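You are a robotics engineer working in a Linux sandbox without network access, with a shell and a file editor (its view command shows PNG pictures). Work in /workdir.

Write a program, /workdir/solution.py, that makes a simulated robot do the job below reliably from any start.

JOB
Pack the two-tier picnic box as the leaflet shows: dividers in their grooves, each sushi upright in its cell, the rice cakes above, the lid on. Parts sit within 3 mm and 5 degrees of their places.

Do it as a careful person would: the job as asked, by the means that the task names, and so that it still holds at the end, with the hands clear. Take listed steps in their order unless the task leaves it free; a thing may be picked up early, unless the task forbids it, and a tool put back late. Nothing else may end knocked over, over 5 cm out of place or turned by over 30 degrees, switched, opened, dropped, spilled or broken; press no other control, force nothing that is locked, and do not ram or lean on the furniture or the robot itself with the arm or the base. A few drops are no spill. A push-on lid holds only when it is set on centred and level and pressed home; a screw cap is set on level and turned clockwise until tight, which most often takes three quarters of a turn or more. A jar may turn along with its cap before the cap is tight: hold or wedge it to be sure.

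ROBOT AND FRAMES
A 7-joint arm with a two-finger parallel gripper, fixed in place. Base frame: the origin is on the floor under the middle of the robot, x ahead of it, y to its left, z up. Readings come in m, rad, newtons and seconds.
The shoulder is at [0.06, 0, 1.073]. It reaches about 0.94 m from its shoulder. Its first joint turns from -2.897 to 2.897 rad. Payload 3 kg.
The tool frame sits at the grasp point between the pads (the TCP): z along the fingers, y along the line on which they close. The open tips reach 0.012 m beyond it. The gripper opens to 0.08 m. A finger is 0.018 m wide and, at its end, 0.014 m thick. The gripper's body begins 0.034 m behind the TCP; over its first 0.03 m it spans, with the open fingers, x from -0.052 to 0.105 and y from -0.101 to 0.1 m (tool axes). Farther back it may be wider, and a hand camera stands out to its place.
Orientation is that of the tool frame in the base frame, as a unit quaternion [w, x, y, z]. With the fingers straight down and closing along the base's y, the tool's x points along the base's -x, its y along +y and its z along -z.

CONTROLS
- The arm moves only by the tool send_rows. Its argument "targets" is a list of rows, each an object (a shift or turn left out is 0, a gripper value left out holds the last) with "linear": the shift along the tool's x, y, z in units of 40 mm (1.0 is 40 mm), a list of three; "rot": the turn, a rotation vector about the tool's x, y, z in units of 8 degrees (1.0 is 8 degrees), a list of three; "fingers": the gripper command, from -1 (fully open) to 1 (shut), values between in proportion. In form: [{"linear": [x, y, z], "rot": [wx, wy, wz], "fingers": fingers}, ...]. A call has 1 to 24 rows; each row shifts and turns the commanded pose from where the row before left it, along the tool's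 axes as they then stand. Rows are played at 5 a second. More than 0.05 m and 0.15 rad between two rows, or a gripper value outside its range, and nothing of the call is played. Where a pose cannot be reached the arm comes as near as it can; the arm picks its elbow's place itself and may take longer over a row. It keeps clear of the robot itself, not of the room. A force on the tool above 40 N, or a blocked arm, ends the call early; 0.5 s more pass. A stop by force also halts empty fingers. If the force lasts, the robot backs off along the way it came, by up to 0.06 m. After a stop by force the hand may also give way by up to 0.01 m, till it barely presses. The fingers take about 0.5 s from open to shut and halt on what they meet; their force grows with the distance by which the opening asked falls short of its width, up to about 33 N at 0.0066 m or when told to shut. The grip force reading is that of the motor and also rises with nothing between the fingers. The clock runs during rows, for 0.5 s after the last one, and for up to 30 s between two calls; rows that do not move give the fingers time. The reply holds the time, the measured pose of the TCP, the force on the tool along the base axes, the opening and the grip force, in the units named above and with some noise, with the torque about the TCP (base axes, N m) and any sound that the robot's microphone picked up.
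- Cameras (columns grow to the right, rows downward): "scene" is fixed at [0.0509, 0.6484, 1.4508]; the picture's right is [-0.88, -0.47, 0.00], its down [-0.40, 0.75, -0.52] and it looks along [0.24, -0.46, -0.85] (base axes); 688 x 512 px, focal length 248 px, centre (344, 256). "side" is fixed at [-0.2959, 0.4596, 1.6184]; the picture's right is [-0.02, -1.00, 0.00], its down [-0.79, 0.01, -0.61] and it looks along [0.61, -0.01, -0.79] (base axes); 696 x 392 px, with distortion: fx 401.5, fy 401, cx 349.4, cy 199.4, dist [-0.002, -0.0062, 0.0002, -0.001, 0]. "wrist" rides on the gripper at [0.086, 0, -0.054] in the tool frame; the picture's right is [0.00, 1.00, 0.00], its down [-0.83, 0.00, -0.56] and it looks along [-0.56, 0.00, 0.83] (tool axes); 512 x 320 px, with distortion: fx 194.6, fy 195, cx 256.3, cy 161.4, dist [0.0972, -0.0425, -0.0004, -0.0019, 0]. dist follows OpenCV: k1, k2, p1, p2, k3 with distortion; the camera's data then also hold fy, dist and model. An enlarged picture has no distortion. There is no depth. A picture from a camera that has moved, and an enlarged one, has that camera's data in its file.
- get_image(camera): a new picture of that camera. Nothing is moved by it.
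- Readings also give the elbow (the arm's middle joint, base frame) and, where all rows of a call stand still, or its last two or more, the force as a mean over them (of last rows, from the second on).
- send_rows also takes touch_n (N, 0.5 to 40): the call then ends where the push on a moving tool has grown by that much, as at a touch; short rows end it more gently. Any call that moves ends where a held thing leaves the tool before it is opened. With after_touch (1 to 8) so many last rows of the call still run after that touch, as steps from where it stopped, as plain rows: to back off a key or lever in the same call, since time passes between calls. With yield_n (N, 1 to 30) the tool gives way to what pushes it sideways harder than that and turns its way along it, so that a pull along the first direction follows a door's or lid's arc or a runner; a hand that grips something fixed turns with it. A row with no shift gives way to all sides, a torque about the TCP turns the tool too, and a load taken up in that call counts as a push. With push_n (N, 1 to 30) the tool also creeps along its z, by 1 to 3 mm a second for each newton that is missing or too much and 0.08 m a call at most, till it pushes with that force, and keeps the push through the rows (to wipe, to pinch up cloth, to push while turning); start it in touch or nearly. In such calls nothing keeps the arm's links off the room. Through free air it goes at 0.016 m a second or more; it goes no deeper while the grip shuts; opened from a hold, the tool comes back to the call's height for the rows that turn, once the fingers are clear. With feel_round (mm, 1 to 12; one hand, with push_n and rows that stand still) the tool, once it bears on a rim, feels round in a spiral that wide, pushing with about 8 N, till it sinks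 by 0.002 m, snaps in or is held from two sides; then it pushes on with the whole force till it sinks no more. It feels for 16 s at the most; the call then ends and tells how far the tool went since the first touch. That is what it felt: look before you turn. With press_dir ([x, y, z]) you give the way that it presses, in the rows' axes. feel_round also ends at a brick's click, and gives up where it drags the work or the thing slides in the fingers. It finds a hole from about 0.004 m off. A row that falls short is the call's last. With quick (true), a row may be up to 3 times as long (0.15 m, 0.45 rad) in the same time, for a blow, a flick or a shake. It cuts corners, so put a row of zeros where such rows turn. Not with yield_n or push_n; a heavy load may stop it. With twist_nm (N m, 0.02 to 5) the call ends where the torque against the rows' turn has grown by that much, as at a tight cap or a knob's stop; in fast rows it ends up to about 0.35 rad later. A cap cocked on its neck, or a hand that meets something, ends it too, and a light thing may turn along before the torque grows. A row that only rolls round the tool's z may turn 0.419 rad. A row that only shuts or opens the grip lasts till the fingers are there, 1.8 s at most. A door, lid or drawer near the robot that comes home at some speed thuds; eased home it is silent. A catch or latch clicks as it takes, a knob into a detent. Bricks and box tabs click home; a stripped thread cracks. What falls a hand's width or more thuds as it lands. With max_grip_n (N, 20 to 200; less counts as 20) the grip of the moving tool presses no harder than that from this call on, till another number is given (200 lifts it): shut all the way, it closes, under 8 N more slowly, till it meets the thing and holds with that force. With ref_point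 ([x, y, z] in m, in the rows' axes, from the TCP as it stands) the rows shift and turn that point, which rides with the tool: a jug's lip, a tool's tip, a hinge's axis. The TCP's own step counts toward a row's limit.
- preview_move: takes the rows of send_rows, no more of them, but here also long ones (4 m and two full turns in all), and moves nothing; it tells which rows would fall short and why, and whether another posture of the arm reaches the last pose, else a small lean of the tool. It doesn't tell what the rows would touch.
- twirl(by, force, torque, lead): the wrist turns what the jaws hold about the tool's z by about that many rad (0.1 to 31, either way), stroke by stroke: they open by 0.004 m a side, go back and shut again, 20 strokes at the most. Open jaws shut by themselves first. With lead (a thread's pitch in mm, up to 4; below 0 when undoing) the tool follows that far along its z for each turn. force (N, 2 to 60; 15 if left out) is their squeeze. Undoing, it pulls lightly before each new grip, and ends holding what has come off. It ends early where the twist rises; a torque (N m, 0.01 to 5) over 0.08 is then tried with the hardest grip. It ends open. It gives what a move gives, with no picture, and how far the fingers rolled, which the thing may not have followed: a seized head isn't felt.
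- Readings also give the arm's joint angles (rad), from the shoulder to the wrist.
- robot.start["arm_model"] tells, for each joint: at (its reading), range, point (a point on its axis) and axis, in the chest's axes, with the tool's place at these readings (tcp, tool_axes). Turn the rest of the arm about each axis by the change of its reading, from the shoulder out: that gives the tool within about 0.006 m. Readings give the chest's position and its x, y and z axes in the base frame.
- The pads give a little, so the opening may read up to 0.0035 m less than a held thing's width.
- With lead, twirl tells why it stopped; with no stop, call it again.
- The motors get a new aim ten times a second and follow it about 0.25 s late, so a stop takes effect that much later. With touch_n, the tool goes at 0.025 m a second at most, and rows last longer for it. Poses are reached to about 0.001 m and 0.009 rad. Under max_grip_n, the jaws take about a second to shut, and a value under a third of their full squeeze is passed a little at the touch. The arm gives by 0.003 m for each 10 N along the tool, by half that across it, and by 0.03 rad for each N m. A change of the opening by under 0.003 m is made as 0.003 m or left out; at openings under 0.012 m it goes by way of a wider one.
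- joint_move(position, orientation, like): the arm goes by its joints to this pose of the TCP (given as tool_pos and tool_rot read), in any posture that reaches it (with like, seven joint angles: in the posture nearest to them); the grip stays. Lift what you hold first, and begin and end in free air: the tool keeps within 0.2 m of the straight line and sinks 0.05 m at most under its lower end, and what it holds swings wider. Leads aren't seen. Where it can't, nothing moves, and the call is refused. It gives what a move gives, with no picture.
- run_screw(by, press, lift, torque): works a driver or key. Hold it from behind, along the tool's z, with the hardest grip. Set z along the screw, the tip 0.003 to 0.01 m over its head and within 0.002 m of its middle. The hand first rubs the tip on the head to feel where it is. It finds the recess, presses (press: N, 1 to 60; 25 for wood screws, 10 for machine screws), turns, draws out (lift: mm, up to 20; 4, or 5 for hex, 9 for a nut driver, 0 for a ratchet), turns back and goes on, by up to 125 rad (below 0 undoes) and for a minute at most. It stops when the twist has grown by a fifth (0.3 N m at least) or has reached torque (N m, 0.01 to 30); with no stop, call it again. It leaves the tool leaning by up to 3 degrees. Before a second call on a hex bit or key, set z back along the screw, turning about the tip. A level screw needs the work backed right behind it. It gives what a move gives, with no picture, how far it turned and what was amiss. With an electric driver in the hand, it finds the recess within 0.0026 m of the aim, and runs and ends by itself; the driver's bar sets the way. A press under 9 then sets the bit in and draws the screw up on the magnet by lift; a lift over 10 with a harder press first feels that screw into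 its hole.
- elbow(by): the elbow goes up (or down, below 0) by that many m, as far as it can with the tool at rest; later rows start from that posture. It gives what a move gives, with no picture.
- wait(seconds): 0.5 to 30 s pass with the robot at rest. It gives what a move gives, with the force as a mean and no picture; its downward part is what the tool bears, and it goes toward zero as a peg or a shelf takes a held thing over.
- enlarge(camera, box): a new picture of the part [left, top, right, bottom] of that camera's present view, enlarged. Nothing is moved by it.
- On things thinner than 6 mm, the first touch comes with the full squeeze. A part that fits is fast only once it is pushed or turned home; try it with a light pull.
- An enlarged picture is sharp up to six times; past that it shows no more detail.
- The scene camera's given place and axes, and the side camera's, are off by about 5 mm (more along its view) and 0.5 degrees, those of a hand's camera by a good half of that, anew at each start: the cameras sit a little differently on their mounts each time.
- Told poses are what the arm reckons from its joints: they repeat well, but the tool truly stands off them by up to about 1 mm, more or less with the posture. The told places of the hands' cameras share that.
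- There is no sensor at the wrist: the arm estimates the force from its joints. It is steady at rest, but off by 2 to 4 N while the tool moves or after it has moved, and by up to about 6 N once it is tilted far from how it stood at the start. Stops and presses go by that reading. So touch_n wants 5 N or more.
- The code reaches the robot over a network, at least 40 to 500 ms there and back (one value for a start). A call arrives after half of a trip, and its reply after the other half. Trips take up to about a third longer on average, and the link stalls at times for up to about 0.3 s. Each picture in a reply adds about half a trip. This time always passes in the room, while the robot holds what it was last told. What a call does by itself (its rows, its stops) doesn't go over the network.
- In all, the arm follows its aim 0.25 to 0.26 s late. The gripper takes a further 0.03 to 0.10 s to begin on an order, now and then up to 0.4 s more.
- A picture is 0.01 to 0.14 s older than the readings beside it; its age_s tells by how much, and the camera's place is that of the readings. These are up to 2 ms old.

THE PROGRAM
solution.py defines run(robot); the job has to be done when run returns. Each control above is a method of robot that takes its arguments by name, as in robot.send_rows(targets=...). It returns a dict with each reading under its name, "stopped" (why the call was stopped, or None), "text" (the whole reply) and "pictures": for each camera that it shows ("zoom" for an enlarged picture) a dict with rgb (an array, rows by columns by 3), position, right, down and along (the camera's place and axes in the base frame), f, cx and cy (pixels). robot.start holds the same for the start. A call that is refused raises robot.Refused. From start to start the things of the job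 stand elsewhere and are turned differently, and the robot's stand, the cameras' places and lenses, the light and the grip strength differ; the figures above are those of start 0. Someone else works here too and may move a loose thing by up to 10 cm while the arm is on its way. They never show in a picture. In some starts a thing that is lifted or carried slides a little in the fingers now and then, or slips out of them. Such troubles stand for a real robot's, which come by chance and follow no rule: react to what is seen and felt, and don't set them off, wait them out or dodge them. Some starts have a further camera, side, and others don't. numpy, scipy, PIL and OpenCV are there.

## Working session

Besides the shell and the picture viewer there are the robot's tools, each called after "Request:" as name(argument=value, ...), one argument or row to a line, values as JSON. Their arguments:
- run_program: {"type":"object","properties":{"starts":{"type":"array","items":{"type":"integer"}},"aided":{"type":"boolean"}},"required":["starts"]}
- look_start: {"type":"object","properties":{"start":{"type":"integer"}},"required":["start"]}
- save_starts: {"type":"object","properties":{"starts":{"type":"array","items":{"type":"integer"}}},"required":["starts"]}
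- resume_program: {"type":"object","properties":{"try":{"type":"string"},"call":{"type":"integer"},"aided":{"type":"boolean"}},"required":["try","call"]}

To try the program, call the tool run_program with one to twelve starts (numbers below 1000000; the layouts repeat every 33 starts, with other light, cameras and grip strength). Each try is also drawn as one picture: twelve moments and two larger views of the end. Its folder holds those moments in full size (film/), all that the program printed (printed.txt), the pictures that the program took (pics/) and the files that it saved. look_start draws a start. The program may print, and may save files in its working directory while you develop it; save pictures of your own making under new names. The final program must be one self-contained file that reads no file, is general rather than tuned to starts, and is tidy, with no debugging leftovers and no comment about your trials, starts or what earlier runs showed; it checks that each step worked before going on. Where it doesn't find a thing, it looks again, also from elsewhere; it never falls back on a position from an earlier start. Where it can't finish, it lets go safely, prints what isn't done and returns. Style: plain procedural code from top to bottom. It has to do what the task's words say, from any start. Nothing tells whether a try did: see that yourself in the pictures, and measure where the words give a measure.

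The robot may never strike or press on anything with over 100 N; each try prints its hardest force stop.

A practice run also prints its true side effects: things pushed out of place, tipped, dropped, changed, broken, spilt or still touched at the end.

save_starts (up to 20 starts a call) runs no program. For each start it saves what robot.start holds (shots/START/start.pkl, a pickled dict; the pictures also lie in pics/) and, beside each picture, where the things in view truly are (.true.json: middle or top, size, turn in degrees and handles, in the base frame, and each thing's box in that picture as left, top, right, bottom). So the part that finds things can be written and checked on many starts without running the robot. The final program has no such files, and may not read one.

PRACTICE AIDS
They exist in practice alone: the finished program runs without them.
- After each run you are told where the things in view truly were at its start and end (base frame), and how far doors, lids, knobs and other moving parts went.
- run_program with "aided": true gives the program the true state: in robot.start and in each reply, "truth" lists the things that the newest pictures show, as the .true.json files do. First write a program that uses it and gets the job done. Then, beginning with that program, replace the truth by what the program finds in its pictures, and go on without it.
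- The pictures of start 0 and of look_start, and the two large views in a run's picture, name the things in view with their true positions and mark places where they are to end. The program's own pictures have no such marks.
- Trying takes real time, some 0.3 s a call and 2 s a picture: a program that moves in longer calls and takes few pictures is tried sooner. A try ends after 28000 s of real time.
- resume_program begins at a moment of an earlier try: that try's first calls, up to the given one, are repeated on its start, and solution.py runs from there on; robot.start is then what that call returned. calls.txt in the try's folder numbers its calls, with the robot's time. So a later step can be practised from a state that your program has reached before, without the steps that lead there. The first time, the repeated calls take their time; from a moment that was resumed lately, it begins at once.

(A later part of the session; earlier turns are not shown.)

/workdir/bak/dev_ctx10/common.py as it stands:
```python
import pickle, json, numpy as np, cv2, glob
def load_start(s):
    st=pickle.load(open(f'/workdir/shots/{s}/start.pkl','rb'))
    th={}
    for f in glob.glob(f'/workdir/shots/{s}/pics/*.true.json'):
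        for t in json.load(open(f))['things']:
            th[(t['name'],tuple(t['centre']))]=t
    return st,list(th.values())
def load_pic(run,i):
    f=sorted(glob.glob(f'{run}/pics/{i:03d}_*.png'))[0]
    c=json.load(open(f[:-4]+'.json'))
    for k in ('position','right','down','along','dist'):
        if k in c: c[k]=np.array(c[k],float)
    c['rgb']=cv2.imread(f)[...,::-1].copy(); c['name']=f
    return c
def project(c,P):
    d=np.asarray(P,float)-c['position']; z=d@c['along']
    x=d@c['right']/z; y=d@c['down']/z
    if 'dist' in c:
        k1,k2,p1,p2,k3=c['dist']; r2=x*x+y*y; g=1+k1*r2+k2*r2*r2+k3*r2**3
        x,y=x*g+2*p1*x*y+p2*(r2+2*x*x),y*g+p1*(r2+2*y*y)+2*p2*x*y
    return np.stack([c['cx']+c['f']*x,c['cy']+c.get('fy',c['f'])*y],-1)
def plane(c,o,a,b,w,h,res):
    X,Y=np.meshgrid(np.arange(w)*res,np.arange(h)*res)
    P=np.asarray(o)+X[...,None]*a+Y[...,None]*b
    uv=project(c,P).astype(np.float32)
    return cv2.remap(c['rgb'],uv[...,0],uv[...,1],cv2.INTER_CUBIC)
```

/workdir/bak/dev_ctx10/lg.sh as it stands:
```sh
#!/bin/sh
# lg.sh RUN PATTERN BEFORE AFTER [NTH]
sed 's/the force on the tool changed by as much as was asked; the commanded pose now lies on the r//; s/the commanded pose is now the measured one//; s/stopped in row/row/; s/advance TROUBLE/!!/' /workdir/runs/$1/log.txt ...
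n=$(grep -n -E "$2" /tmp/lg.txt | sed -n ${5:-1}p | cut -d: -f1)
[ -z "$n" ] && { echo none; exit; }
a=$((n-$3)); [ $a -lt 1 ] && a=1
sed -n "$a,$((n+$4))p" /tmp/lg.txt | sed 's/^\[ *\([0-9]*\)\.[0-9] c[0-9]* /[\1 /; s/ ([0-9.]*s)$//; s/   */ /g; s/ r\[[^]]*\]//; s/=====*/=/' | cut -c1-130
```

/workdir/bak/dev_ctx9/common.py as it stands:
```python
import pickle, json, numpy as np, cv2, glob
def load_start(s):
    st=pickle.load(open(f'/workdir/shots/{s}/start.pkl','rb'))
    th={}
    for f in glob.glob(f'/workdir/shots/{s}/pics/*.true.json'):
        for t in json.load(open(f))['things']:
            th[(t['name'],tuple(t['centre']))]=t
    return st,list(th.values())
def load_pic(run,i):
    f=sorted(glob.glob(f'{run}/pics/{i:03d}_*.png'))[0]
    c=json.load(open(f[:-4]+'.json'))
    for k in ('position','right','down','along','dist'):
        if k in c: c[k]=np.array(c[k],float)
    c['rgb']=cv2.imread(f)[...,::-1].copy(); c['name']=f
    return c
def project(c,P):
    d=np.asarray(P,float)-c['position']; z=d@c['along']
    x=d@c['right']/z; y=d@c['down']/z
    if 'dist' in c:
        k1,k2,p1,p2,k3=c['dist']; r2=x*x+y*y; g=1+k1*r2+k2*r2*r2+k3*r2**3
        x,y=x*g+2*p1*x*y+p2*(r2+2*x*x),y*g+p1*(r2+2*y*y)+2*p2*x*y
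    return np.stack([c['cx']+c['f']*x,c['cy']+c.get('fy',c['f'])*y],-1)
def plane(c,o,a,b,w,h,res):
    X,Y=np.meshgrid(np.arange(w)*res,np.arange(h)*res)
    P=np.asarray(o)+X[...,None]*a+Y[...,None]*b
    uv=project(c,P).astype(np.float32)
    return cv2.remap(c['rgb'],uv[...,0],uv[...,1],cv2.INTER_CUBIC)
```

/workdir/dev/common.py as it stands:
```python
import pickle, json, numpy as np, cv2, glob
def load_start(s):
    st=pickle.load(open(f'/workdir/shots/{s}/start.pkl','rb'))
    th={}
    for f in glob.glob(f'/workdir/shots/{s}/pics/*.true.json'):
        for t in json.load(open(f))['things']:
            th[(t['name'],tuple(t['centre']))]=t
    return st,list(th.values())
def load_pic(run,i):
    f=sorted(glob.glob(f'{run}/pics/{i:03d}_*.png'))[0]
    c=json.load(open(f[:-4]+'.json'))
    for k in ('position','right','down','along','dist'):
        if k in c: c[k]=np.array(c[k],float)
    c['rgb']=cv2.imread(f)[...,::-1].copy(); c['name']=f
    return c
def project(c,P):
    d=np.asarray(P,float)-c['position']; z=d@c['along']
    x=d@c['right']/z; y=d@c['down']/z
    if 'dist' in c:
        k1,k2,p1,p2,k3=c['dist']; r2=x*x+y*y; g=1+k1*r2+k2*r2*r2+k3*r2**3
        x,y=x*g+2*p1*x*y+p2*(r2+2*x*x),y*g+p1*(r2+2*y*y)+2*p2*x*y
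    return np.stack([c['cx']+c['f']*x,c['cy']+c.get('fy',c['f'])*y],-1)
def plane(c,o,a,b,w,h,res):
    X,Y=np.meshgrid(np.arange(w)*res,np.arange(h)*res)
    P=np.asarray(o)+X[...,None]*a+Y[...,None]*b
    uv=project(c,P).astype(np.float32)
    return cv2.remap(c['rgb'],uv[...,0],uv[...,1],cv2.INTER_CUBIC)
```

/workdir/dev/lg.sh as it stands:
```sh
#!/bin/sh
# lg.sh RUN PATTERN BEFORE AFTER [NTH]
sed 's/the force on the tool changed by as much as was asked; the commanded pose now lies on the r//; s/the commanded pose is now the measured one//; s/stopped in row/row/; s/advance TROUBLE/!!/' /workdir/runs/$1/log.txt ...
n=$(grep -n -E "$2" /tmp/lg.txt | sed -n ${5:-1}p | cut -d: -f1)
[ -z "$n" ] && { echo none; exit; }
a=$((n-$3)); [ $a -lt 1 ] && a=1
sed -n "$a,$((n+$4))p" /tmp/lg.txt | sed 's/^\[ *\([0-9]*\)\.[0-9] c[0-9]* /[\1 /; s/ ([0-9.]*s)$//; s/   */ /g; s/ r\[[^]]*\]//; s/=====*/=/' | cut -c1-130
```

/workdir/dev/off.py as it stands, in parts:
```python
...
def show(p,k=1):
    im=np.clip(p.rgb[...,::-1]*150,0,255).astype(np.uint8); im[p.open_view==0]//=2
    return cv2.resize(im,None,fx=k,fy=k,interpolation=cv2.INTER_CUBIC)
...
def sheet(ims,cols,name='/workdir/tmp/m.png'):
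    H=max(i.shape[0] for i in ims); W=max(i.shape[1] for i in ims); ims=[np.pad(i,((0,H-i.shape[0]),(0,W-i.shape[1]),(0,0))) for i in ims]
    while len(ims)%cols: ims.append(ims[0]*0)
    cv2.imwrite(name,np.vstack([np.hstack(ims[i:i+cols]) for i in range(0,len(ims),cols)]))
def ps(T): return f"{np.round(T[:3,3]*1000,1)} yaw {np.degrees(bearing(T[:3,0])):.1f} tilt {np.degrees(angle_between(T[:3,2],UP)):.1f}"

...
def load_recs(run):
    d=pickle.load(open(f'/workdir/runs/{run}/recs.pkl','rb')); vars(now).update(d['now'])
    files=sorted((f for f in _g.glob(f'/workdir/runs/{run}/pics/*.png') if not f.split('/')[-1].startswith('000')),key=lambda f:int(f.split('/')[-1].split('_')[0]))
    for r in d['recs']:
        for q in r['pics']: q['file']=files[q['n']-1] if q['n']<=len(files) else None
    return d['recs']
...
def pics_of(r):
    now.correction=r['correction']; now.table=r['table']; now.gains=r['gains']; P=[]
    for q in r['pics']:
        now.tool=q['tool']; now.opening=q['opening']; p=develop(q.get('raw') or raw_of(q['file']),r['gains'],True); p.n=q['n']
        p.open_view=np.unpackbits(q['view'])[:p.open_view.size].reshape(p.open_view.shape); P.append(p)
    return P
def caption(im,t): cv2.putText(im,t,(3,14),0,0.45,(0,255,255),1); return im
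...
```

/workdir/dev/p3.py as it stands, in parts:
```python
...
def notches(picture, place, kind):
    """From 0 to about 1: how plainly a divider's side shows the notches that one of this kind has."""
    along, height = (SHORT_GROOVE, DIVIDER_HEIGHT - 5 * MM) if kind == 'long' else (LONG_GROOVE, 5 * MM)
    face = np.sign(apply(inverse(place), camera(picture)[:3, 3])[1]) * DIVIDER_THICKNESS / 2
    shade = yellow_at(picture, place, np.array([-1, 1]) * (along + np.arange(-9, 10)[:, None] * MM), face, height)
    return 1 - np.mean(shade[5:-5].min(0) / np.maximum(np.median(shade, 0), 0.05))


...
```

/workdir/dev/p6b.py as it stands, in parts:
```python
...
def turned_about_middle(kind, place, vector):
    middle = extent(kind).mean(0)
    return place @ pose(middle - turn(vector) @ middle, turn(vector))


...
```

```bash
cd /workdir; cat dev/p6b.py
```

```text
# ---------------------------------------------------------------- finding what has gone astray

LID_MARKS = [slab(HANDLE_HALF, LID_TOP, HANDLE_TOP)] + [
    (circle(radius, LID_TOP / MM)[0] + side * np.array([x, y, 0])) * MM
    for (x, y, radius), side in product(((-61, 47, 24), (-25, 56, 14), (-70, 6, 14)), (1, -1))]


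def food_patches(kind):
    colour, (_, radius, shape) = tint(kind, True), FOOD[kind]
    profile, waist = SHAPES[shape]
    ring = np.array([(0, 0), *profile, (profile[-1][0], 0)]) * MM
    walked = np.r_[0, np.cumsum(np.linalg.norm(np.diff(ring, axis=0), axis=1))]
    stops = np.column_stack([np.interp(np.linspace(0, walked[-1], 23), walked, axis) for axis in ring.T])
    for row, (low, high) in enumerate(zip(stops, stops[1:])):
        (z, r), (dz, dr) = (low + high) / 2, high - low
        if shape == 'roll':
            shade = 'black' if z < (waist - 0.2) * MM or r > ROLL_RICE else 'rice' if r > radius else colour
        else:
            shade = colour if z > waist * MM or shape == 'cake' and z < 0.2 * MM else 'rice'
        count = int(3 + 0.8 * r / MM)
        for way in circle(1.0, 0.0, count=count)[0] @ spin(row):
            yield r * way + z * UP, (dz * way - dr * UP) * 2 * np.pi * r / count, shade


def box_patches(box, counts, top, sides, weight=1):
    size = (box[-1] - box[0]) / counts
    for cell, axis, side in product(product(*map(range, counts)), range(3), (0, 1)):
        if cell[axis] == side * (counts[axis] - 1):
            point, normal = box[0] + (np.array(cell) + 0.5) * size, np.zeros(3)
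            point[axis], normal[axis] = box[-side][axis], weight * (2 * side - 1) * size.prod() / size[axis]
            yield point, normal, top if normal[2] > 0 else sides


def skin(kind):
    """Patches of a thing's surface about its middle: their places, outward normals times area, and colours."""
    if kind in FOOD:
        patches = food_patches(kind)
    elif kind in DIVIDER_LENGTH:
        patches = box_patches(corners(*extent(kind)), (18, 1, 5), 'gold', 'gold')
    elif kind == 'lid':
        patches = [*box_patches(slab(TIER_HALF, 3 * MM, LID_TOP), (10, 9, 1), 'black', 'black'),
                   *box_patches(LID_MARKS[0], (6, 2, 2), 'red', 'red', 8)]
    else:
        patches = box_patches(slab(TIER_RED_HALF, 0, TIER_RED_TOP), (9, 8, 2), 'red', 'black')
    points, normals, shades = map(np.array, zip(*patches))
    return points - extent(kind).mean(0), 4 * normals / np.linalg.norm(normals, axis=1).sum(), shades


def unexplained(picture, thing, colour=None):
    """A mask of the picture without the other things that could hide this one, or show this colour of it."""
    mask = np.ones_like(picture.open_view)
    for other in sorted(now.things, key=lambda other: other.place[2, 3]):
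        if other is thing or other.astray:
            continue
        cover(picture, apply(other.place, hull(other.kind, 1.5 * MM)), mask, 0)
        if other.kind in TIERS and colour != 'red':
            cover(picture, apply(other.place, slab(TIER_INNER_HALF, TIER_HEIGHT, TIER_HEIGHT)), mask, 1)
        if other.kind == 'lid' and colour != 'black':
            cover(picture, apply(other.place, hull('lid', 2 * MM)), mask, 1)
            for mark in LID_MARKS if colour in ('gold', 'egg') else LID_MARKS[:1]:
                cover(picture, apply(other.place, mark), mask, 0)
    if len(now.leaflet) and colour:
        cover(picture, now.leaflet[now.leaflet[:, 2] > now.table + 0.025], mask, 0)
    return mask & picture.open_view


def evidence(picture, thing, colour, size):
    """A map of how much each pixel speaks for or against a patch of a thing that has this colour."""
    match = likeness(picture, colour)
    worth = np.full_like(match, {'rice': 0.1, 'black': 0.6}.get(colour, 1.0))
    for other in things(*BOX) if colour == 'rice' else []:
        cover(picture, apply(other.place, hull(other.kind, -3 * MM)), worth, 0.8)
    rarity = 1 - gaussian_filter(match, size, truncate=2)
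    return (match * (0.3 + worth * rarity) - 0.3) * unexplained(picture, thing, colour)


def locate(thing, pictures, point, reach):
    """The pose, within reach of a point, in which a thing best accounts for the colours in the pictures."""
    points, normals, shades = skin(thing.kind)
    colours, layer = np.unique(shades, return_inverse=True)
    chance, maps, seeds = np.random.default_rng(0), [], []
    for picture in pictures:
        size = (0.12 if thing.kind in BOX else 0.022) * picture.focal[0] / length(point - camera(picture)[:3, 3])
        layers = np.stack([evidence(picture, thing, colour, size) for colour in colours])
        maps.append(np.pad(layers, ((0, 0), (1, 1), (1, 1))))
        weights = np.maximum(layers.max(0), 0).ravel().astype(float) ** 2 + 1e-6
        rows, columns = np.divmod(chance.choice(weights.size, 20000, p=weights / weights.sum()), picture.size[0])
        seeds.append(onto_level(picture, np.c_[columns, rows], now.table + 0.12 * chance.random((20000, 1)) ** 2))

    def merits(middles, turns):
        total = 0
        for picture, layers in zip(pictures, maps):
            spots = project(picture, middles[:, None] + points @ turns.transpose(0, 2, 1))[0]
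            columns, rows = np.clip(spots + 1.5, 0, picture.size + 1).astype(int).transpose(2, 0, 1)
            sight = camera(picture)[:3, 3] - middles
            nearness = np.clip((camera(picture)[2, 3] - point[2]) / sight[:, 2:], 0, 1.6) ** 2
            sight = nearness * unit(np.einsum('nij,ni->nj', turns, sight))
            total = total + np.sum(layers[layer, rows, columns] * np.maximum(sight @ normals.T, 0), 1) / len(pictures)
        foot, support = middles[:, 2] + (turns[:, 2] @ points.T).min(1), now.table + 12 * MM
        for other in set(things(*BOX)) - {thing}:
            over = np.all(np.abs(apply(inverse(other.place), middles)[:, :2]) < TIER_HALF, 1)
            support = np.maximum(support, over * (other.place[2, 3] + extent(other.kind)[1, 2]))
        unsupported = np.abs(foot - np.clip(foot, now.table - MM, support))
        return total - 40 * unsupported - (np.linalg.norm((middles - point)[:, :2], axis=1) > reach)

    seeds = np.vstack(seeds)
    seeds = seeds[np.linalg.norm((seeds - point)[:, :2], axis=1) < reach]
    middles = chance.permutation(np.vstack([seeds, [point]]))[:6000]
    ranges = [1, 0.5, 1] if thing.kind in FOOD else [1, 0.1, 0.2] if thing.kind in BOX else [1, 0.06, 1]
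    turns = Rotation.from_euler('ZYX', chance.uniform(-np.pi, np.pi, (len(middles), 3)) * ranges).as_matrix()
    firsts = np.concatenate([merits(middles[i:i + 900], turns[i:i + 900]) for i in range(0, len(middles), 900)])
    middles, turns = (poses[np.argsort(-firsts)[:900]] for poses in (middles, turns))
    nimble = 1.5 / np.maximum(np.linalg.norm(np.abs(points).max(0) * (1 - np.eye(3)), axis=1), 0.018)
    for step in np.geomspace(7, 0.4, 14) * MM:
        kept = int(10 + 30 * step / MM)
        best = np.resize(np.argsort(-merits(middles, turns))[:kept], 900)
        steps = step * (np.arange(900) > kept)[:, None] * chance.random((900, 1)) ** 0.5
        middles = middles[best] + steps * chance.normal(size=(900, 3))
        turns = turns[best] @ turn(steps * nimble * chance.normal(size=(900, 3)))
    return pose(middles[0] - turns[0] @ extent(thing.kind).mean(0), turns[0]), merits(middles[:1], turns[:1])[0]


def turned_about_middle(kind, place, vector):
    middle = extent(kind).mean(0)
    return place @ pose(middle - turn(vector) @ middle, turn(vector))


def fit_freely(thing, pictures):
    """The pose of a rigid thing near its supposed one, however it lies, and how well it matches."""
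    kind, thin = thing.kind, thing.kind in DIVIDER_LENGTH

    def best(starts):
        return max((fit(pictures, model(kind), start, 2 * FREE, np.r_[COARSE[thin:], MM]) for start in starts),
                   key=lambda result: result[1])

    tilts = product((0, 35, -35, 90), [0]) if thin else product((0, 15, -15), repeat=2)
    starts = thing.place, locate(thing, pictures, centre(thing), 0.05)[0]
    place, share = best(turned_about_middle(kind, start, np.array([*angles, 0]) * DEG) for start, angles in product(starts, tilts))
    if thin:
        place, share = best(nudged(place, [along * MM, 0, 0, 0, 0, 0]) for along in (0, -15, 15, -30, 30))
        twins = [place, turned_about_middle(kind, place, [np.pi, 0, 0])]
        place = min(twins, key=tilt) if kind == 'plain' else max(
            twins, key=lambda twin: sum(notches(picture, twin, kind) for picture in pictures))
    return place, share


def could_lie(thing, place):
    """Whether a thing would rest on something in this pose, and be neither another thing nor print on the leaflet."""
    middle, points = apply(place, extent(thing.kind).mean(0)), obstacles(thing)[len(now.leaflet):]
    beneath = points[np.linalg.norm((points - middle)[:, :2], axis=1) < np.ptp(extent(thing.kind)[:, 0]) / 2 + 12 * MM]
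    peers = [centre(other) for other in things(*DIVIDER_LENGTH, *FOOD) if other is not thing and not other.astray]
    return (now.table - 12 * MM < bottom(thing.kind, place) < beneath[:, 2].max(initial=now.table) + 20 * MM
            and np.linalg.norm(np.vstack([now.leaflet, *peers]) - middle, axis=1).min(initial=1) > 14 * MM)


def measure(thing):
    """Measure a thing from two sides, however it lies. Returns the pictures, or None if it is not there."""
    kind, boxed = thing.kind, over_box(centre(thing))
    if kind in DIVIDER_LENGTH:
        pictures = views_of(thing, 0.2, 3, 26 * DEG, across(thing, (0, -20, 20)), 25 * MM)
    else:
        pictures = views_of(thing, 0.16 if kind in FOOD else 0.27, slant=(22 if boxed else 32) * DEG)
    if kind in FOOD:
        for picture in pictures if boxed else []:
            picture.open_view = unexplained(picture, thing)
        place, merit = fit_food(kind, pictures, centre(thing), boxed)
        other, promise = locate(thing, pictures, centre(thing), 0.04) if merit < 0.65 else (None, 0)
        if promise > 0.18:
            place, merit = max((place, merit), fit_food(kind, pictures, apply(other, FOOD_MIDDLE), boxed),
                               key=lambda result: result[1])
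    else:
        place, merit = fit_freely(thing, pictures)
    if merit < 0.55 or not could_lie(thing, place):
        return None
    relocate(thing, place if kind in FOOD else facing(place, thing.place[:3, 1]))
    return pictures


def seek(thing):
    """Find a thing, near its last place first and then all over the table. Returns the close pictures."""
    last = centre(thing)
    close = bottom(thing.kind, thing.place) > now.table + 6 * MM and measure(thing)
    if close:
        return close
    spots = [np.r_[(now.shoulder + 0.55 * spin(now.table_bearing + offset * DEG)[:, 0])[:2], now.table]
             for offset in (-45, -15, 15, 45)]
    near, far = [(last, 0.16)], [(spot, 0.3) for spot in sorted(spots, key=lambda spot: length(spot - last))]
    way = [] if thing.home is None else [(0.3 * last + 0.7 * thing.home[:3, 3], 0.2)]
    for areas, slant, least in ((near + way, 22, 0.06), (near + way, 48, 0.02), (far, 22, 0.08), (far, 45, 0.03)):
        for point, reach in areas:
            pictures = []
            for _ in range(3):
                travel(viewpoint(point, 0.1 + reach * 0.8, slant * DEG, earlier=pictures, but=stack(thing)), FULL_OPENING)
                pictures.append(look())
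            for _ in range(3):
                place, merit = locate(thing, pictures, point, reach)
                if merit < least:
                    break
                relocate(thing, place if thing.kind in FOOD else facing(place, thing.place[:3, 1]))
                close = could_lie(thing, place) and measure(thing)
                if close:
                    return close
                for picture in pictures:
                    cover(picture, apply(place, hull(thing.kind, 4 * MM)), picture.open_view, 0)
    raise Stuck(f'the {thing.kind} piece is not to be found')
```

```bash
cd /workdir; cat dev/off.py | head -70; ls runs/048_start0/pics | head -3; echo "== 2"; dev/lg.sh 048_start2 INJECT 2 70 | grep -v "fit check_grip short share 0.[01]"
```

```text
# offline loader: from off import *
import glob as _g, pickle, sys, time
exec(compile(''.join(open(f).read() for f in sorted(_g.glob('/workdir/dev/p[0-9]*.py'))),'sol','exec'))
from common import load_start, load_pic
np.set_printoptions(precision=4,suppress=True,linewidth=170)
now.correction=np.eye(4)
def load_cap(run):
    d=pickle.load(open(f'/workdir/runs/{run}/cap.pkl','rb')); now.correction=np.eye(4)
    now.gains=balance([d['log'][0]['pic']]); P=[]
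    for l in d['log']:
        now.tool=l['tool']; now.opening=l['opening']; p=develop(l['pic'],now.gains,True); p.tag=l['tag']; P.append(p)
    return P,d['start']['truth'],d
def show(p,k=1):
    im=np.clip(p.rgb[...,::-1]*150,0,255).astype(np.uint8); im[p.open_view==0]//=2
    return cv2.resize(im,None,fx=k,fy=k,interpolation=cv2.INTER_CUBIC)
def draw(im,p,model,place,k=1,col=(255,255,0)):
    for pts,_,c in model(apply(inverse(place),camera(p)[:3,3])):
        if len(pts):
            for u in project(p,apply(place,pts))[0]:
                if abs(u).max()<3000: cv2.circle(im,tuple(np.round(((u+.5)*k-.5)*16).astype(int)),12,col,-1,cv2.LINE_AA,4)
    return im
def sheet(ims,cols,name='/workdir/tmp/m.png'):
    H=max(i.shape[0] for i in ims); W=max(i.shape[1] for i in ims); ims=[np.pad(i,((0,H-i.shape[0]),(0,W-i.shape[1]),(0,0))) for i in ims]
    while len(ims)%cols: ims.append(ims[0]*0)
    cv2.imwrite(name,np.vstack([np.hstack(ims[i:i+cols]) for i in range(0,len(ims),cols)]))
def ps(T): return f"{np.round(T[:3,3]*1000,1)} yaw {np.degrees(bearing(T[:3,0])):.1f} tilt {np.degrees(angle_between(T[:3,2],UP)):.1f}"

def calib(P,th):
    C=[p for p in P if p.tag=='cal']; F=[p for p in P if p.tag=='fing' and p.opening>.05]
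    for p in F: p.open_view[:]=1
    T=pose(np.array(th[0]['centre'])-0.025*UP,spin(th[0]['yaw']*DEG)); now.table=0.74
    return fit(C,tier_edges,T,LEVEL,np.array([8,5,3,2,1,1])*MM,F)
RUNS=[r[14:] for r in sorted(_g.glob('/workdir/runs/008*'))]

def load_recs(run):
    d=pickle.load(open(f'/workdir/runs/{run}/recs.pkl','rb')); vars(now).update(d['now'])
    files=sorted((f for f in _g.glob(f'/workdir/runs/{run}/pics/*.png') if not f.split('/')[-1].startswith('000')),key=lambda f:int(f.split('/')[-1].split('_')[0]))
    for r in d['recs']:
        for q in r['pics']: q['file']=files[q['n']-1] if q['n']<=len(files) else None
    return d['recs']
def raw_of(f):
    import json; from PIL import Image
    raw=json.load(open(f[:-3]+'json')); raw['rgb']=np.array(Image.open(f).convert('RGB')); return raw
def pics_of(r):
    now.correction=r['correction']; now.table=r['table']; now.gains=r['gains']; P=[]
    for q in r['pics']:
        now.tool=q['tool']; now.opening=q['opening']; p=develop(q.get('raw') or raw_of(q['file']),r['gains'],True); p.n=q['n']
        p.open_view=np.unpackbits(q['view'])[:p.open_view.size].reshape(p.open_view.shape); P.append(p)
    return P
def caption(im,t): cv2.putText(im,t,(3,14),0,0.45,(0,255,255),1); return im
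def err(r,place):
    k=r['kind']; c=apply(place,extent(k).mean(0)); T=[t for t in r['truth'] if k in t['name']]
    if not T: return None
    t=min(T,key=lambda t:length(c-t['centre'])); return (c-t['centre'])*1e3, t
000_scene.json
000_scene.png
000_side.json
== 2
[265 p53] fit check_grip short share 1.00 d[-0. 0.3 -0. ] ERR[ 0.5 -1.1 -0.5] tilt0 dyaw-0.3
[265 p53] pick -> opening 3.2 squeeze 30.8
[270 p53] EXP INJECT short 9 20 [600.1 392.8 812. ] y10.2 t0.2
[270 p53] drop_held short
[270 p53] !! the short piece is not in the fingers
[281 p56] locate -> short 0.77 [567.5 371.8 769.2] y-11.3 t126.2 ERR[-0.3 0.1 0.2] tilt129 dyaw0.7
[288 p59] locate -> short 0.61 [568.7 376.3 757.1] y166.4 t8.5 ERR[-2.6 -3.5 6.8] tilt129 dyaw-1.6
[288 p59] fit_freely -> short 0.97 [566.8 371.9 770. ] y167.9 t130.7 ERR[-0.9 -0.5 0.3] tilt129 dyaw-0.1
[288 p59] seek -> short t131 table z21
[288 p59] landed -> False
[288 p59] easiest_grip -> 7.7 hold 0.0 lean 156 at [ 0. 4.9 -3. ] world lean 25 at [566.7 372.9 775.6]
[297 p61] fit examine lower share 0.98 d[-0.3 -0.1 0. ] ERR[ 0.3 -1.4 -0.6] tilt0 dyaw-0.5
[306 p63] fit examine lid share 0.85 d[ 0.1 -0.3 -0. ] ERR[ 0.3 -0.9 -0.4] tilt0 dyaw0.1
[306 p63] plan -> 0.4 lean 0 at [ 0. 0. 24.] worldlean 0
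[313 p64] fit pick lid share 0.99 d[-0.3 0.1 -0. ] ERR[ 0.5 -1.2 -0.4] tilt0 dyaw0.1
[313 p64] fit pick lid share 0.86 d[-0. 0.1 -0. ] ERR[ 0.3 -1. -0.4] tilt0 dyaw0.1
[320 p65] fit check_grip lid share 0.73 d[ 0.8 -0.4 0. ] ERR[-0.2 0. -1.1] tilt0 dyaw-0.0
[320 p65] pick -> opening 13.9 squeeze 30.5
[324 p66] fit check_grip lid share 0.71 d[-0.1 0.1 0. ] ERR[-0.3 -0.1 -0.6] tilt0 dyaw-0.6
[332 p66] STOP send_rows 12 {'touch_n': 10} row 12: F [ 0.6 0.2 -2.6]
[332 p66] let_go lid rel lower [ 0.6 -0.1 47.4] y179.8 t0.3 F[ 0.6 0.2 -2.6] open 13.9 sq 31.4
[343 p69] locate -> short 0.63 [571.2 391.6 751.7] y-10.3 t55.2 ERR[-0.4 1.1 -3.5] tilt129 dyaw0.7
[343 p69] fit_freely -> short 0.98 [567.2 371.9 769.6] y168.1 t130.4 ERR[-0.6 -0.4 -0.1] tilt129 dyaw-0.9
[343 p69] seek -> short t130 table z21
[343 p69] landed -> False
[343 p69] easiest_grip -> 7.7 hold 0.0 lean 156 at [ 0. 4.9 -3. ] world lean 26 at [567.1 372.8 775.2]
[352 p71] fit examine lid share 0.76 d[ 1. -0.2 -0. ] ERR[ 0.1 -1.1 -0.6] tilt0 dyaw-0.6
[364 p72] fit check_grip short share 0.96 d[-0. 0. -0.] ERR[ 0.4 -1.3 0. ] tilt152 dyaw-1.8
[364 p72] lay_flat 
[370 p72] let_go short rel lower [ -0.1 -49.3 83.5] y-179.9 t166.2 F[0.4 0. 4.9] open 3.1 sq 30.8
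[390 p75] locate -> short 0.58 [619.9 443.6 803.3] y149.2 t99.0 ERR[-2. 1.6 1.4] tilt90 dyaw1.2
[390 p75] fit_freely -> short 0.89 [609.1 420.9 799.9] y148.1 t88.6 ERR[-0.7 -1.1 0.2] tilt90 dyaw0.1
[390 p75] seek -> short t89 tier[ 0 -51 59]
[390 p75] landed -> False
[390 p75] easiest_grip -> 3.0 hold 0.0 lean 90 at [ 0. 14.5 11.8] world lean 0 at [615.3 430.9 814.7]
[399 p77] fit examine lid share 0.77 d[-0. -0.1 -0. ] ERR[ 0. -1.2 -0.6] tilt0 dyaw-0.6
[408 p77] STOP send_rows 1 {} row 1: the force on the tool passed its limit at 40 N (the readings are from after the stop); the c 
[410 p78] tip_over_handle 
[412 p79] fit check_grip short share 0.25 d[0. 0.4 0. ] ERR[ 0.2 -0.3 -3.3] tilt90 dyaw-0.5
[417 p79] STOP send_rows 22 {'touch_n': 6} row 21: F [-1. -0.7 3.1]
[418 p79] let_go short rel lower [ -1. -20.3 73.7] y179.7 t89.6 F[ 0.4 -0.6 2.7] open 22.9 sq 29.2
[437 p82] locate -> short 0.66 [623. 445.1 800.9] y149.6 t87.4 ERR[-1. 0.3 1.4] tilt90 dyaw0.6
[437 p82] fit_freely -> short 0.88 [624.1 444.1 799.6] y148.4 t87.9 ERR[ 0.3 -0.8 -0. ] tilt90 dyaw-0.6
[437 p82] seek -> short t88 tier[ 1 -24 59]
[437 p82] landed -> False
[437 p82] easiest_grip -> 4.5 hold 0.0 lean 90 at [45. 14.5 11.8] world lean 0 at [591.9 477.7 814.5]
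[446 p84] fit examine lid share 0.79 d[0.3 1.9 0. ] ERR[ 0.3 -0.7 -0.6] tilt0 dyaw-0.6
[457 p85] tip_over_handle 
[464 p86] STOP send_rows 22 {'touch_n': 6} row 21: F [ 1.5 -2.8 2.4]
[465 p86] let_go short rel lower [ 0.8 -21.3 73.5] y179.9 t90.0 F[ 1.5 -3.4 0.3] open 22.9 sq 31.0
[485 p89] locate -> short 0.65 [622.4 440.8 804.3] y-30.9 t94.0 ERR[ 0.5 -1.1 3.4] tilt90 dyaw1.1
[485 p89] fit_freely -> short 0.90 [634.4 460.9 800.8] y-32.0 t93.7 ERR[ 0.1 -1.1 0.1] tilt90 dyaw0.0
[485 p89] seek -> short t94 tier[ 0 -30 59]
[485 p89] landed -> False
[485 p89] easiest_grip -> 4.5 hold 0.0 lean 90 at [45. 14.5 11.8] world lean 0 at [666.3 427.1 814.7]
[494 p91] fit examine lid share 0.83 d[ 0.1 -0. -0. ] ERR[ 0.4 -0.8 -0.6] tilt0 dyaw-0.6
[511 p92] tip_over_handle 
[518 p93] STOP send_rows 22 {'touch_n': 6} row 21: F [ 0.2 -0.4 2.3]
[519 p93] let_go short rel lower [ 0.2 21.3 74. ] y-0.2 t90.0 F[ 1.7 -1.7 0.7] open 22.9 sq 30.8
[538 p96] locate -> short 0.68 [649.5 485.7 802. ] y149.0 t86.9 ERR[ 1.6 -0.3 2.7] tilt90 dyaw1.0
[538 p96] fit_freely -> short 0.63 [660.6 505.3 799.2] y148.3 t85.9 ERR[ 0.4 -0.7 0. ] tilt90 dyaw0.3
[538 p96] seek -> short t86 tier[-1 22 59]
[538 p96] landed -> False
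[538 p96] easiest_grip -> 4.5 hold 0.0 lean 90 at [-45. 14.5 11.8] world lean 0 at [616.1 519. 814.3]
[547 p98] fit examine lid share 0.72 d[-0.2 -0.1 -0. ] ERR[ 0.1 -0.8 -0.6] tilt0 dyaw-0.7
[566 p99] fit check_grip short share 0.40 d[ 0. 0.3 -0. ] ERR[ 0.7 -0.7 -3.2] tilt90 dyaw0.4
[566 p99] tip_over_handle 
[567 p100] fit check_grip short share 0.40 d[-0. 0.3 -0. ] ERR[ 0.2 -0.3 -3.1] tilt90 dyaw0.4
```

```bash
cd /workdir; grep -E "seek ->|push_upright|tip_over|lay_flat|advance TROUBLE|let_go" runs/048_start2/log.txt | sed 's/^\[ *\([0-9]*\)\.[0-9] c[0-9]* /[\1 /; s/ ([0-9.]*s)$//; s/   */ /g' | cut -c1-110 | sed -n '8,46p'; echo; grep -E "seek ->|push_upright|tip_over|lay_flat|advance TROUBLE|INJ" runs/048_start19/log.txt | cut -c1-110; echo; grep -l push_upright runs/*/log.txt
```

```text
[343 p69] seek -> short t130 table z21
[364 p72] lay_flat 
[370 p72] let_go short rel lower [ -0.1 -49.3 83.5] y-179.9 t166.2 F[0.4 0. 4.9] open 3.1 sq 30.8
[390 p75] seek -> short t89 tier[ 0 -51 59]
[410 p78] tip_over_handle 
[418 p79] let_go short rel lower [ -1. -20.3 73.7] y179.7 t89.6 F[ 0.4 -0.6 2.7] open 22.9 sq 29.2
[437 p82] seek -> short t88 tier[ 1 -24 59]
[457 p85] tip_over_handle 
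[465 p86] let_go short rel lower [ 0.8 -21.3 73.5] y179.9 t90.0 F[ 1.5 -3.4 0.3] open 22.9 sq 31.0
[485 p89] seek -> short t94 tier[ 0 -30 59]
[511 p92] tip_over_handle 
[519 p93] let_go short rel lower [ 0.2 21.3 74. ] y-0.2 t90.0 F[ 1.7 -1.7 0.7] open 22.9 sq 30.8
[538 p96] seek -> short t86 tier[-1 22 59]
[566 p99] tip_over_handle 
[573 p100] let_go short rel lower [ 1.2 20.8 74.4] y0.1 t89.9 F[ 1.6 -1.3 0.2] open 22.9 sq 30.8
[593 p103] seek -> short t34 tier[ 1 15 67]
[601 p105] push_upright 
[632 p107] let_go short rel lower [ -13.6 -195.1 3.3] y-13.8 t0.3 F[ 0.6 -0.2 1.1] open 2.9 sq 30.9
[672 p114] let_go lid rel lower [241.8 -64.5 -1.7] y-1.6 t0.4 F[ 1.7 -0.3 -1.3] open 13.9 sq 30.9
[836 p141] advance TROUBLE the short piece does not go into its place
[845 p142] let_go short rel lower [ 11.8 195.3 2.4] y166.6 t0.1 F[-0.2 -0.3 2.3] open 3.2 sq 31.2
[1011 p171] advance TROUBLE the short piece does not go into its place
[1021 p172] let_go short rel lower [ 11.6 195.5 5.7] y166.5 t0.2 F[1.1 1.1 2.6] open 3.2 sq 31.1
[1188 p201] advance TROUBLE the short piece does not go into its place
[1197 p202] let_go short rel lower [ 10.1 195.7 3.8] y166.8 t0.2 F[ 0.2 -0.7 0.7] open 3.2 sq 31.2
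[1362 p231] advance TROUBLE the short piece does not go into its place
[1427 p243] advance TROUBLE the short piece does not go into its place
[1490 p255] advance TROUBLE the short piece does not go into its place
[1555 p267] advance TROUBLE the short piece does not go into its place
[1622 p279] advance TROUBLE the short piece does not go into its place
[1642 p282] let_go short rel lower [ 10.1 195.9 7.3] y166.9 t0.3 F[ 0. -0.4 -2.7] open 2.9 sq 31.2
[1809 p311] advance TROUBLE the short piece does not go into its place
[1819 p312] let_go short rel lower [ 8.5 197.1 5.7] y167.6 t0.0 F[ 0.2 -2.1 0.6] open 3.1 sq 31.1
[1964 p338] advance TROUBLE the short piece is not in the fingers
[1994 p344] seek -> short t93 table z13
[2036 p351] let_go lid rel lower [-0.1 -0.2 47.4] y0.3 t0.1 F[-1.8 0.3 -0.7] open 13.9 sq 30.9
[2051 p354] seek -> short t90 table z13
[2075 p357] tip_over_handle 
[2085 p358] let_go short rel lower [ 0.2 -21.3 73.9] y-0.1 t90.2 F[ 2.3 -1.9 -1.4] open 23.2 sq 31.5

[ 130.7 c76 p29]     EXP INJECT long 2 14 [518.1 379.9 810.8] y135.1 t0.1
[ 130.7 c76 p29]  advance TROUBLE the long piece is not in the fingers
[ 155.3 c89 p35]  seek -> long t1 table z15 (2.8s)
[ 336.7 c205 p66]     EXP INJECT short 5 19 [526.1 384.5 810.5] y110.9 t0.2
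[ 336.7 c205 p66]  advance TROUBLE the short piece is not in the fingers
[ 363.7 c219 p72]  seek -> short t1 table z23 (2.9s)

runs/043_start13/log.txt
runs/048_start2/log.txt
```

```bash
cd /workdir; dev/lg.sh 048_start2 push_upright 8 42; grep -n "def notches" -A22 dev/p3.py; grep -n "def find_dividers" -A42 dev/p*.py | cut -d- -f3- 
```

```text
[567 p100] fit check_grip short share 0.40 d[-0. 0.3 -0. ] ERR[ 0.2 -0.3 -3.1] tilt90 dyaw0.4
[572 p100] STOP send_rows 22 {'touch_n': 6} row 22: F [0.8 0.2 1.1]
[573 p100] let_go short rel lower [ 1.2 20.8 74.4] y0.1 t89.9 F[ 1.6 -1.3 0.2] open 22.9 sq 30.8
[593 p103] locate -> short 0.35 [647.9 481.5 815.9] y-31.4 t138.1 ERR[ 0. -0.7 -1.9] tilt33 dyaw-0.4
[593 p103] fit_freely -> short 0.95 [654.9 493.7 798.5] y-31.6 t33.7 ERR[-0.6 -0.9 -0.7] tilt33 dyaw-0.6
[593 p103] seek -> short t34 tier[ 1 15 67]
[593 p103] landed -> False
[601 p105] fit examine lid share 0.75 d[-0.2 0.1 -0. ] ERR[ 0. -0.6 -0.6] tilt0 dyaw-0.5
[601 p105] push_upright 
[619 p106] fit check_grip short share 0.90 d[ 0. -0.4 0. ] ERR[-0.4 0.3 -0. ] tilt1 dyaw-0.0
[619 p106] put_away 
[623 p107] fit check_grip short share 0.97 d[ 0. -0.2 -0. ] ERR[-1. -0. 0.2] tilt1 dyaw0.2
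[632 p107] STOP send_rows 12 {'touch_n': 10} row 10: F [ 0.6 -0.2 1.1]
[632 p107] let_go short rel lower [ -13.6 -195.1 3.3] y-13.8 t0.3 F[ 0.6 -0.2 1.1] open 2.9 sq 30.9
[641 p109] find_dividers -> ['short', 'plain']
[649 p111] fit examine lid share 0.79 d[-0.3 -2.2 -0. ] ERR[-0.4 -1.4 -0.6] tilt0 dyaw-0.6
[649 p111] plan -> 0.4 lean 0 at [ 0. 0. 24.] worldlean 0
[653 p112] fit pick lid share 0.95 d[-0.2 -0.1 -0. ] ERR[-0.1 -1.4 -0.6] tilt0 dyaw-0.6
[653 p112] fit pick lid share 0.82 d[-0. -0.1 -0. ] ERR[-0.3 -1.3 -0.6] tilt0 dyaw-0.6
[660 p113] fit check_grip lid share 0.73 d[ 0.6 -0.5 0.4] ERR[ 0.3 -0.3 -0.5] tilt0 dyaw-0.6
[660 p113] pick -> opening 13.9 squeeze 30.9
[664 p114] fit check_grip lid share 0.77 d[0.1 0. 0. ] ERR[-0.3 0.2 0.1] tilt1 dyaw-0.3
[672 p114] STOP send_rows 12 {'touch_n': 10} row 10: F [ 1.7 -0.3 -1.3]
[672 p114] let_go lid rel lower [241.8 -64.5 -1.7] y-1.6 t0.4 F[ 1.7 -0.3 -1.3] open 13.9 sq 30.9
[676 p114] pack = ('short', 'lower', 30, 0, 8, 90)
[676 p114] plan -> 0.1 lean 0 at [ 8.5 0. 24. ] worldlean 0
[681 p115] fit examine short share 0.87 d[-0. 0.2 -0. ] ERR[-0.5 -0.7 -0.6] tilt0 dyaw-0.2
[681 p115] plan -> 0.1 lean 0 at [ 8.5 0. 24. ] worldlean 0
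[686 p116] fit pick short share 1.00 d[0.4 0.1 0. ] ERR[-0.1 -0.9 -0.6] tilt0 dyaw-0.2
[686 p116] fit pick short share 0.93 d[ 0.3 0.1 -0. ] ERR[-0.2 -0.8 -0.6] tilt0 dyaw-0.1
[693 p117] fit check_grip short share 1.00 d[ 0. -0.3 0. ] ERR[ 0.1 0.4 -0.5] tilt2 dyaw0.3
[693 p117] pick -> opening 3.1 squeeze 30.9
[698 p118] fit refit lower share 1.00 d[ 0.7 -1.1 0.4] ERR[-0.3 -1. -0.2] tilt0 dyaw-0.6
[700 p119] fit check_grip short share 0.94 d[ 0. -0.2 0. ] ERR[-0.4 -0.7 -1.1] tilt1 dyaw0.3
[700 p120] fit match_end short share 1.00 d[0. 0. 0.] ERR[-0.4 -0.7 -1.1] tilt1 dyaw0.3
[700 p120] fit match_end lower share 1.00 d[ 0. -0.5 -0. ] ERR[-0.1 -0.6 -0.6] tilt0 dyaw-0.6
[704 p120] STOP send_rows 19 {'touch_n': 10} row 15: F [ 0. -0.8 -0.4]
[706 p121] fit check_grip short share 0.96 d[ 0. -0.1 0. ] ERR[ 0.1 0. -1.2] tilt1 dyaw0.2
[706 p121] square_up 
[721 p122] fit refit lower share 1.00 d[-0.1 0.4 0.3] ERR[-0.2 -1. -0.3] tilt0 dyaw-0.7
[722 p123] fit check_grip short share 0.96 d[-0. -0.1 0. ] ERR[ 0.5 -0.4 -0.1] tilt1 dyaw-0.4
[722 p124] fit match_end short share 1.00 d[ 0. -0. 0.] ERR[ 0.5 -0.4 -0.1] tilt1 dyaw-0.4
[722 p124] fit match_end lower share 1.00 d[-0. -0.4 -0. ] ERR[-0. -0.7 -0.6] tilt0 dyaw-0.7
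[728 p124] STOP send_rows 20 {'touch_n': 10} row 16: F [ 0.8 -2. 3.2]
[730 p125] fit check_grip short share 0.96 d[-0. -0.1 0. ] ERR[ 0.7 -0.8 -0.4] tilt1 dyaw-0.5
[730 p125] square_up 
[745 p126] fit refit lower share 1.00 d[0. 0.2 0.8] ERR[-0.2 -0.9 0.2] tilt0 dyaw0.2
[746 p127] fit check_grip short share 0.93 d[-0. -0. 0.] ERR[ 0.3 -0.2 -0.3] tilt1 dyaw0.0
[746 p128] fit match_end short share 1.00 d[-0. 0. 0.] ERR[ 0.3 -0.2 -0.3] tilt1 dyaw0.0
[746 p128] fit match_end lower share 1.00 d[-0. -0.3 -0. ] ERR[-0. -0.6 -0.6] tilt0 dyaw0.2
[752 p128] STOP send_rows 19 {'touch_n': 10} row 15: F [-1.4 -2.1 -0.2]
146:def notches(picture, place, kind):
147-    """From 0 to about 1: how plainly a divider's side shows the notches that one of this kind has."""
148-    along, height = (SHORT_GROOVE, DIVIDER_HEIGHT - 5 * MM) if kind == 'long' else (LONG_GROOVE, 5 * MM)
149-    face = np.sign(apply(inverse(place), camera(picture)[:3, 3])[1]) * DIVIDER_THICKNESS / 2
150-    shade = yellow_at(picture, place, np.array([-1, 1]) * (along + np.arange(-9, 10)[:, None] * MM), face, height)
151-    return 1 - np.mean(shade[5:-5].min(0) / np.maximum(np.median(shade, 0), 0.05))
152-
153-
154-def spot_leaflet(pictures):
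155-    """Points all over the leaflet, from the print that several pictures share; or None."""
156-    finder, marks, points = cv2.SIFT_create(contrastThreshold=0.02), [], []
157-    for picture in pictures:
158-        grey = np.clip(picture.rgb.mean(2) * 150, 0, 255).astype(np.uint8)
159-        keys, looks = finder.detectAndCompute(grey, picture.open_view)
160-        if len(keys) > 2:
161-            marks.append((camera(picture)[:3, 3], rays(picture, [key.pt for key in keys]), looks))
162-    for (a, ways_a, looks_a), (b, ways_b, looks_b) in combinations(marks, 2):
163-        for first, second in cv2.BFMatcher().knnMatch(looks_a, looks_b, k=2):
164-            way_a, way_b = ways_a[first.queryIdx], ways_b[first.trainIdx]
165-            if first.distance < 0.85 * second.distance and way_a @ way_b < 0.99:
166-                s, t = np.linalg.lstsq(np.column_stack([way_a, -way_b]), b - a, rcond=None)[0]
167-                point = a + s * way_a
168-                if length(point - b - t * way_b) < 3 * MM and 0.1 < s < 0.7 and 0.02 < point[2] - now.table < 0.3:
dev/p6.py:165:def find_dividers():
    """Look at the rack for its dividers."""
    if now.rack is None:
        racks = [rack for rack in map(spot_rack, now.views) if rack]
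        if not racks:
            raise Trouble('the rack is not to be seen')
        now.rack = max(racks, key=lambda rack: rack[0])[1]
    for _ in range(3):
        before, headings = now.rack, bearing(now.rack[:3, 1]) + np.array([0, np.pi])
        travel(viewpoint(before[:3, 3] + 20 * MM * UP, 0.26, 28 * DEG, headings, but=things(*DIVIDER_LENGTH)))
        now.rack = (spot_rack(look()) or (0, before))[1]
        if length((now.rack - before)[:3, 3]) < 20 * MM:
            break
    picture = take(apply(now.rack, slab([0.11, 0.1], 0, 25 * MM)))
    missed, offsets = loose(*DIVIDER_LENGTH), []
    for kind, place in spot_dividers(picture, now.rack):
        known = min((thing for thing in missed if thing.kind == kind), default=None,
                    key=lambda thing: length((thing.place - place)[:3, 3]))
        if not over_box(place[:3, 3]):
            offsets.append(apply(inverse(now.rack), place[:3, 3]))
            if known is None:
                now.things.append(Thing(kind, place, home=place))
            else:
                known.place = known.home = place
                missed.remove(known)
    for thing in missed:
        thing.astray = True
    if len(offsets) > 2:
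        rail = sheet_points([9 * MM, np.ptp(offsets, 0)[1] / 2 + 16 * MM], 12 * MM, 4 * MM) + np.mean(offsets, 0)
        now.rails = apply(now.rack, np.vstack([rail + [side * 56 * MM, 0, 0] for side in (1, -1)]))


def search(picture, thing):
    """Look for a rigid thing all round its last place. Returns whether it is there."""
    others = [other for other in things(*TIERS) if other not in stack(thing)]
    rim, tries = ring_points(TIER_HALF, extent(thing.kind)[1, 2], 10 * MM), []
    for x, y, angle in product(*[np.arange(-105, 106, 35) * MM] * 2, np.array([0, -20, 20]) * DEG):
        place, share = fit([picture], model(thing.kind), nudged(thing.place, [x, y, 0, 0, 0, angle]), FLAT, COARSE[:4])
        if share > 0.6 and all(length((other.place - place)[:2, 3]) > 0.1 for other in others):
            tries.append((share * in_view(picture, apply(place, rim)).mean(), place))
    merit, place = max(tries, key=lambda result: result[0], default=(0, None))
    if merit > 0.3:
        relocate(thing, facing(place, thing.place[:3, 1]))
```

```bash
cd /workdir; cat > tmp/t80.py <<'EOF'
import sys; sys.path.insert(0,'/workdir/dev')
from off import *
R=load_recs('048_start2')
ims=[]
for r in R:
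    if r['tag'] in('free','examine') and r['kind']=='short' and r['pics'][0]['n'] in (57,73,101,115):
        P=pics_of(r)
        for p in P[:1]: ims.append(caption(show(p),f"{r['tag']} p{p.n} {notches(p,r['place'],'short'):.2f} / {notches(p,turned_about_middle('short',r['place'],[np.pi,0,0]),'short'):.2f}"))
        print(r['tag'],[p.n for p in P],[ (round(notches(p,r['place'],'short'),2),round(notches(p,turned_about_middle('short',r['place'],[np.pi,0,0]),'short'),2)) for p in P], ps(r['place']))
    if r['tag']=='match_end' and r['kind']=='short' and r['pics'][0]['n']==120: ims.append(show(pics_of(r)[0]))
ims=[cv2.resize(i,None,fx=min(1,520/i.shape[1]),fy=min(1,520/i.shape[1])) for i in ims]
sheet(ims,3)
EOF
python3 tmp/t80.py; grep -E "STOP|let_go" runs/048_start2/log.txt | grep -n "p12[0-9]\|p13[0-9]" | head -3; grep -E "match_end short" runs/048_start2/log.txt | head -3; grep -B1 -E "let_go short" runs/048_start2/log.txt | head -2|cut -c1-150
```

```text
free [57, 58, 59] [(np.float32(0.36), np.float32(0.03)), (np.float32(0.43), np.float32(0.03)), (np.float32(0.64), np.float32(0.04))] [566.8 371.9 770. ] yaw 167.9 tilt 130.7
free [73, 74, 75] [(np.float32(0.93), np.float32(0.01)), (np.float32(0.48), np.float32(0.02)), (np.float32(0.9), np.float32(0.01))] [609.1 420.9 799.9] yaw 148.1 tilt 88.6
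free [101, 102, 103] [(np.float32(0.44), np.float32(0.05)), (np.float32(0.96), np.float32(0.01)), (np.float32(0.51), np.float32(0.04))] [654.9 493.7 798.5] yaw -31.6 tilt 33.7
examine [115] [(np.float32(1.06), np.float32(0.02))] [529.5 316.3 743.6] yaw 134.8 tilt 0.0
25:[ 704.9 c400 p120]    STOP send_rows 19 {'touch_n': 10} stopped in row 15: the force on the tool changed by as much as was asked; the commanded pose now lies on the r F [ 0.  -0.8 -0.4]
26:[ 728.6 c414 p124]    STOP send_rows 20 {'touch_n': 10} stopped in row 16: the force on the tool changed by as much as was asked; the commanded pose now lies on the r F [ 0.8 -2.   3.2]
27:[ 752.7 c428 p128]    STOP send_rows 19 {'touch_n': 10} stopped in row 15: the force on the tool changed by as much as was asked; the commanded pose now lies on the r F [-1.4 -2.1 -0.2]
[ 224.8 c135 p48]    fit match_end short share 1.00 d[-0.1 -0.   0. ] r[-0. -0. -0.] ERR[ 0.7 -0.7 -0.6] tilt1 dyaw-0.2
[ 700.1 c398 p120]    fit match_end short share 1.00 d[0. 0. 0.] r[-0.  0. -0.] ERR[-0.4 -0.7 -1.1] tilt1 dyaw0.3
[ 722.2 c410 p124]    fit match_end short share 1.00 d[ 0. -0.  0.] r[0. 0. 0.] ERR[ 0.5 -0.4 -0.1] tilt1 dyaw-0.4
[ 234.7 c140 p48]    STOP send_rows 12 {'touch_n': 10} stopped in row 11: the force on the tool changed by as much as was asked; the commanded pose no
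[ 234.7 c140 p48]    let_go short rel lower [-29.9   0.4   8.3] y90.3 t0.3 F[-0.1 -2.   1.6] open 3.2 sq 31.0
```

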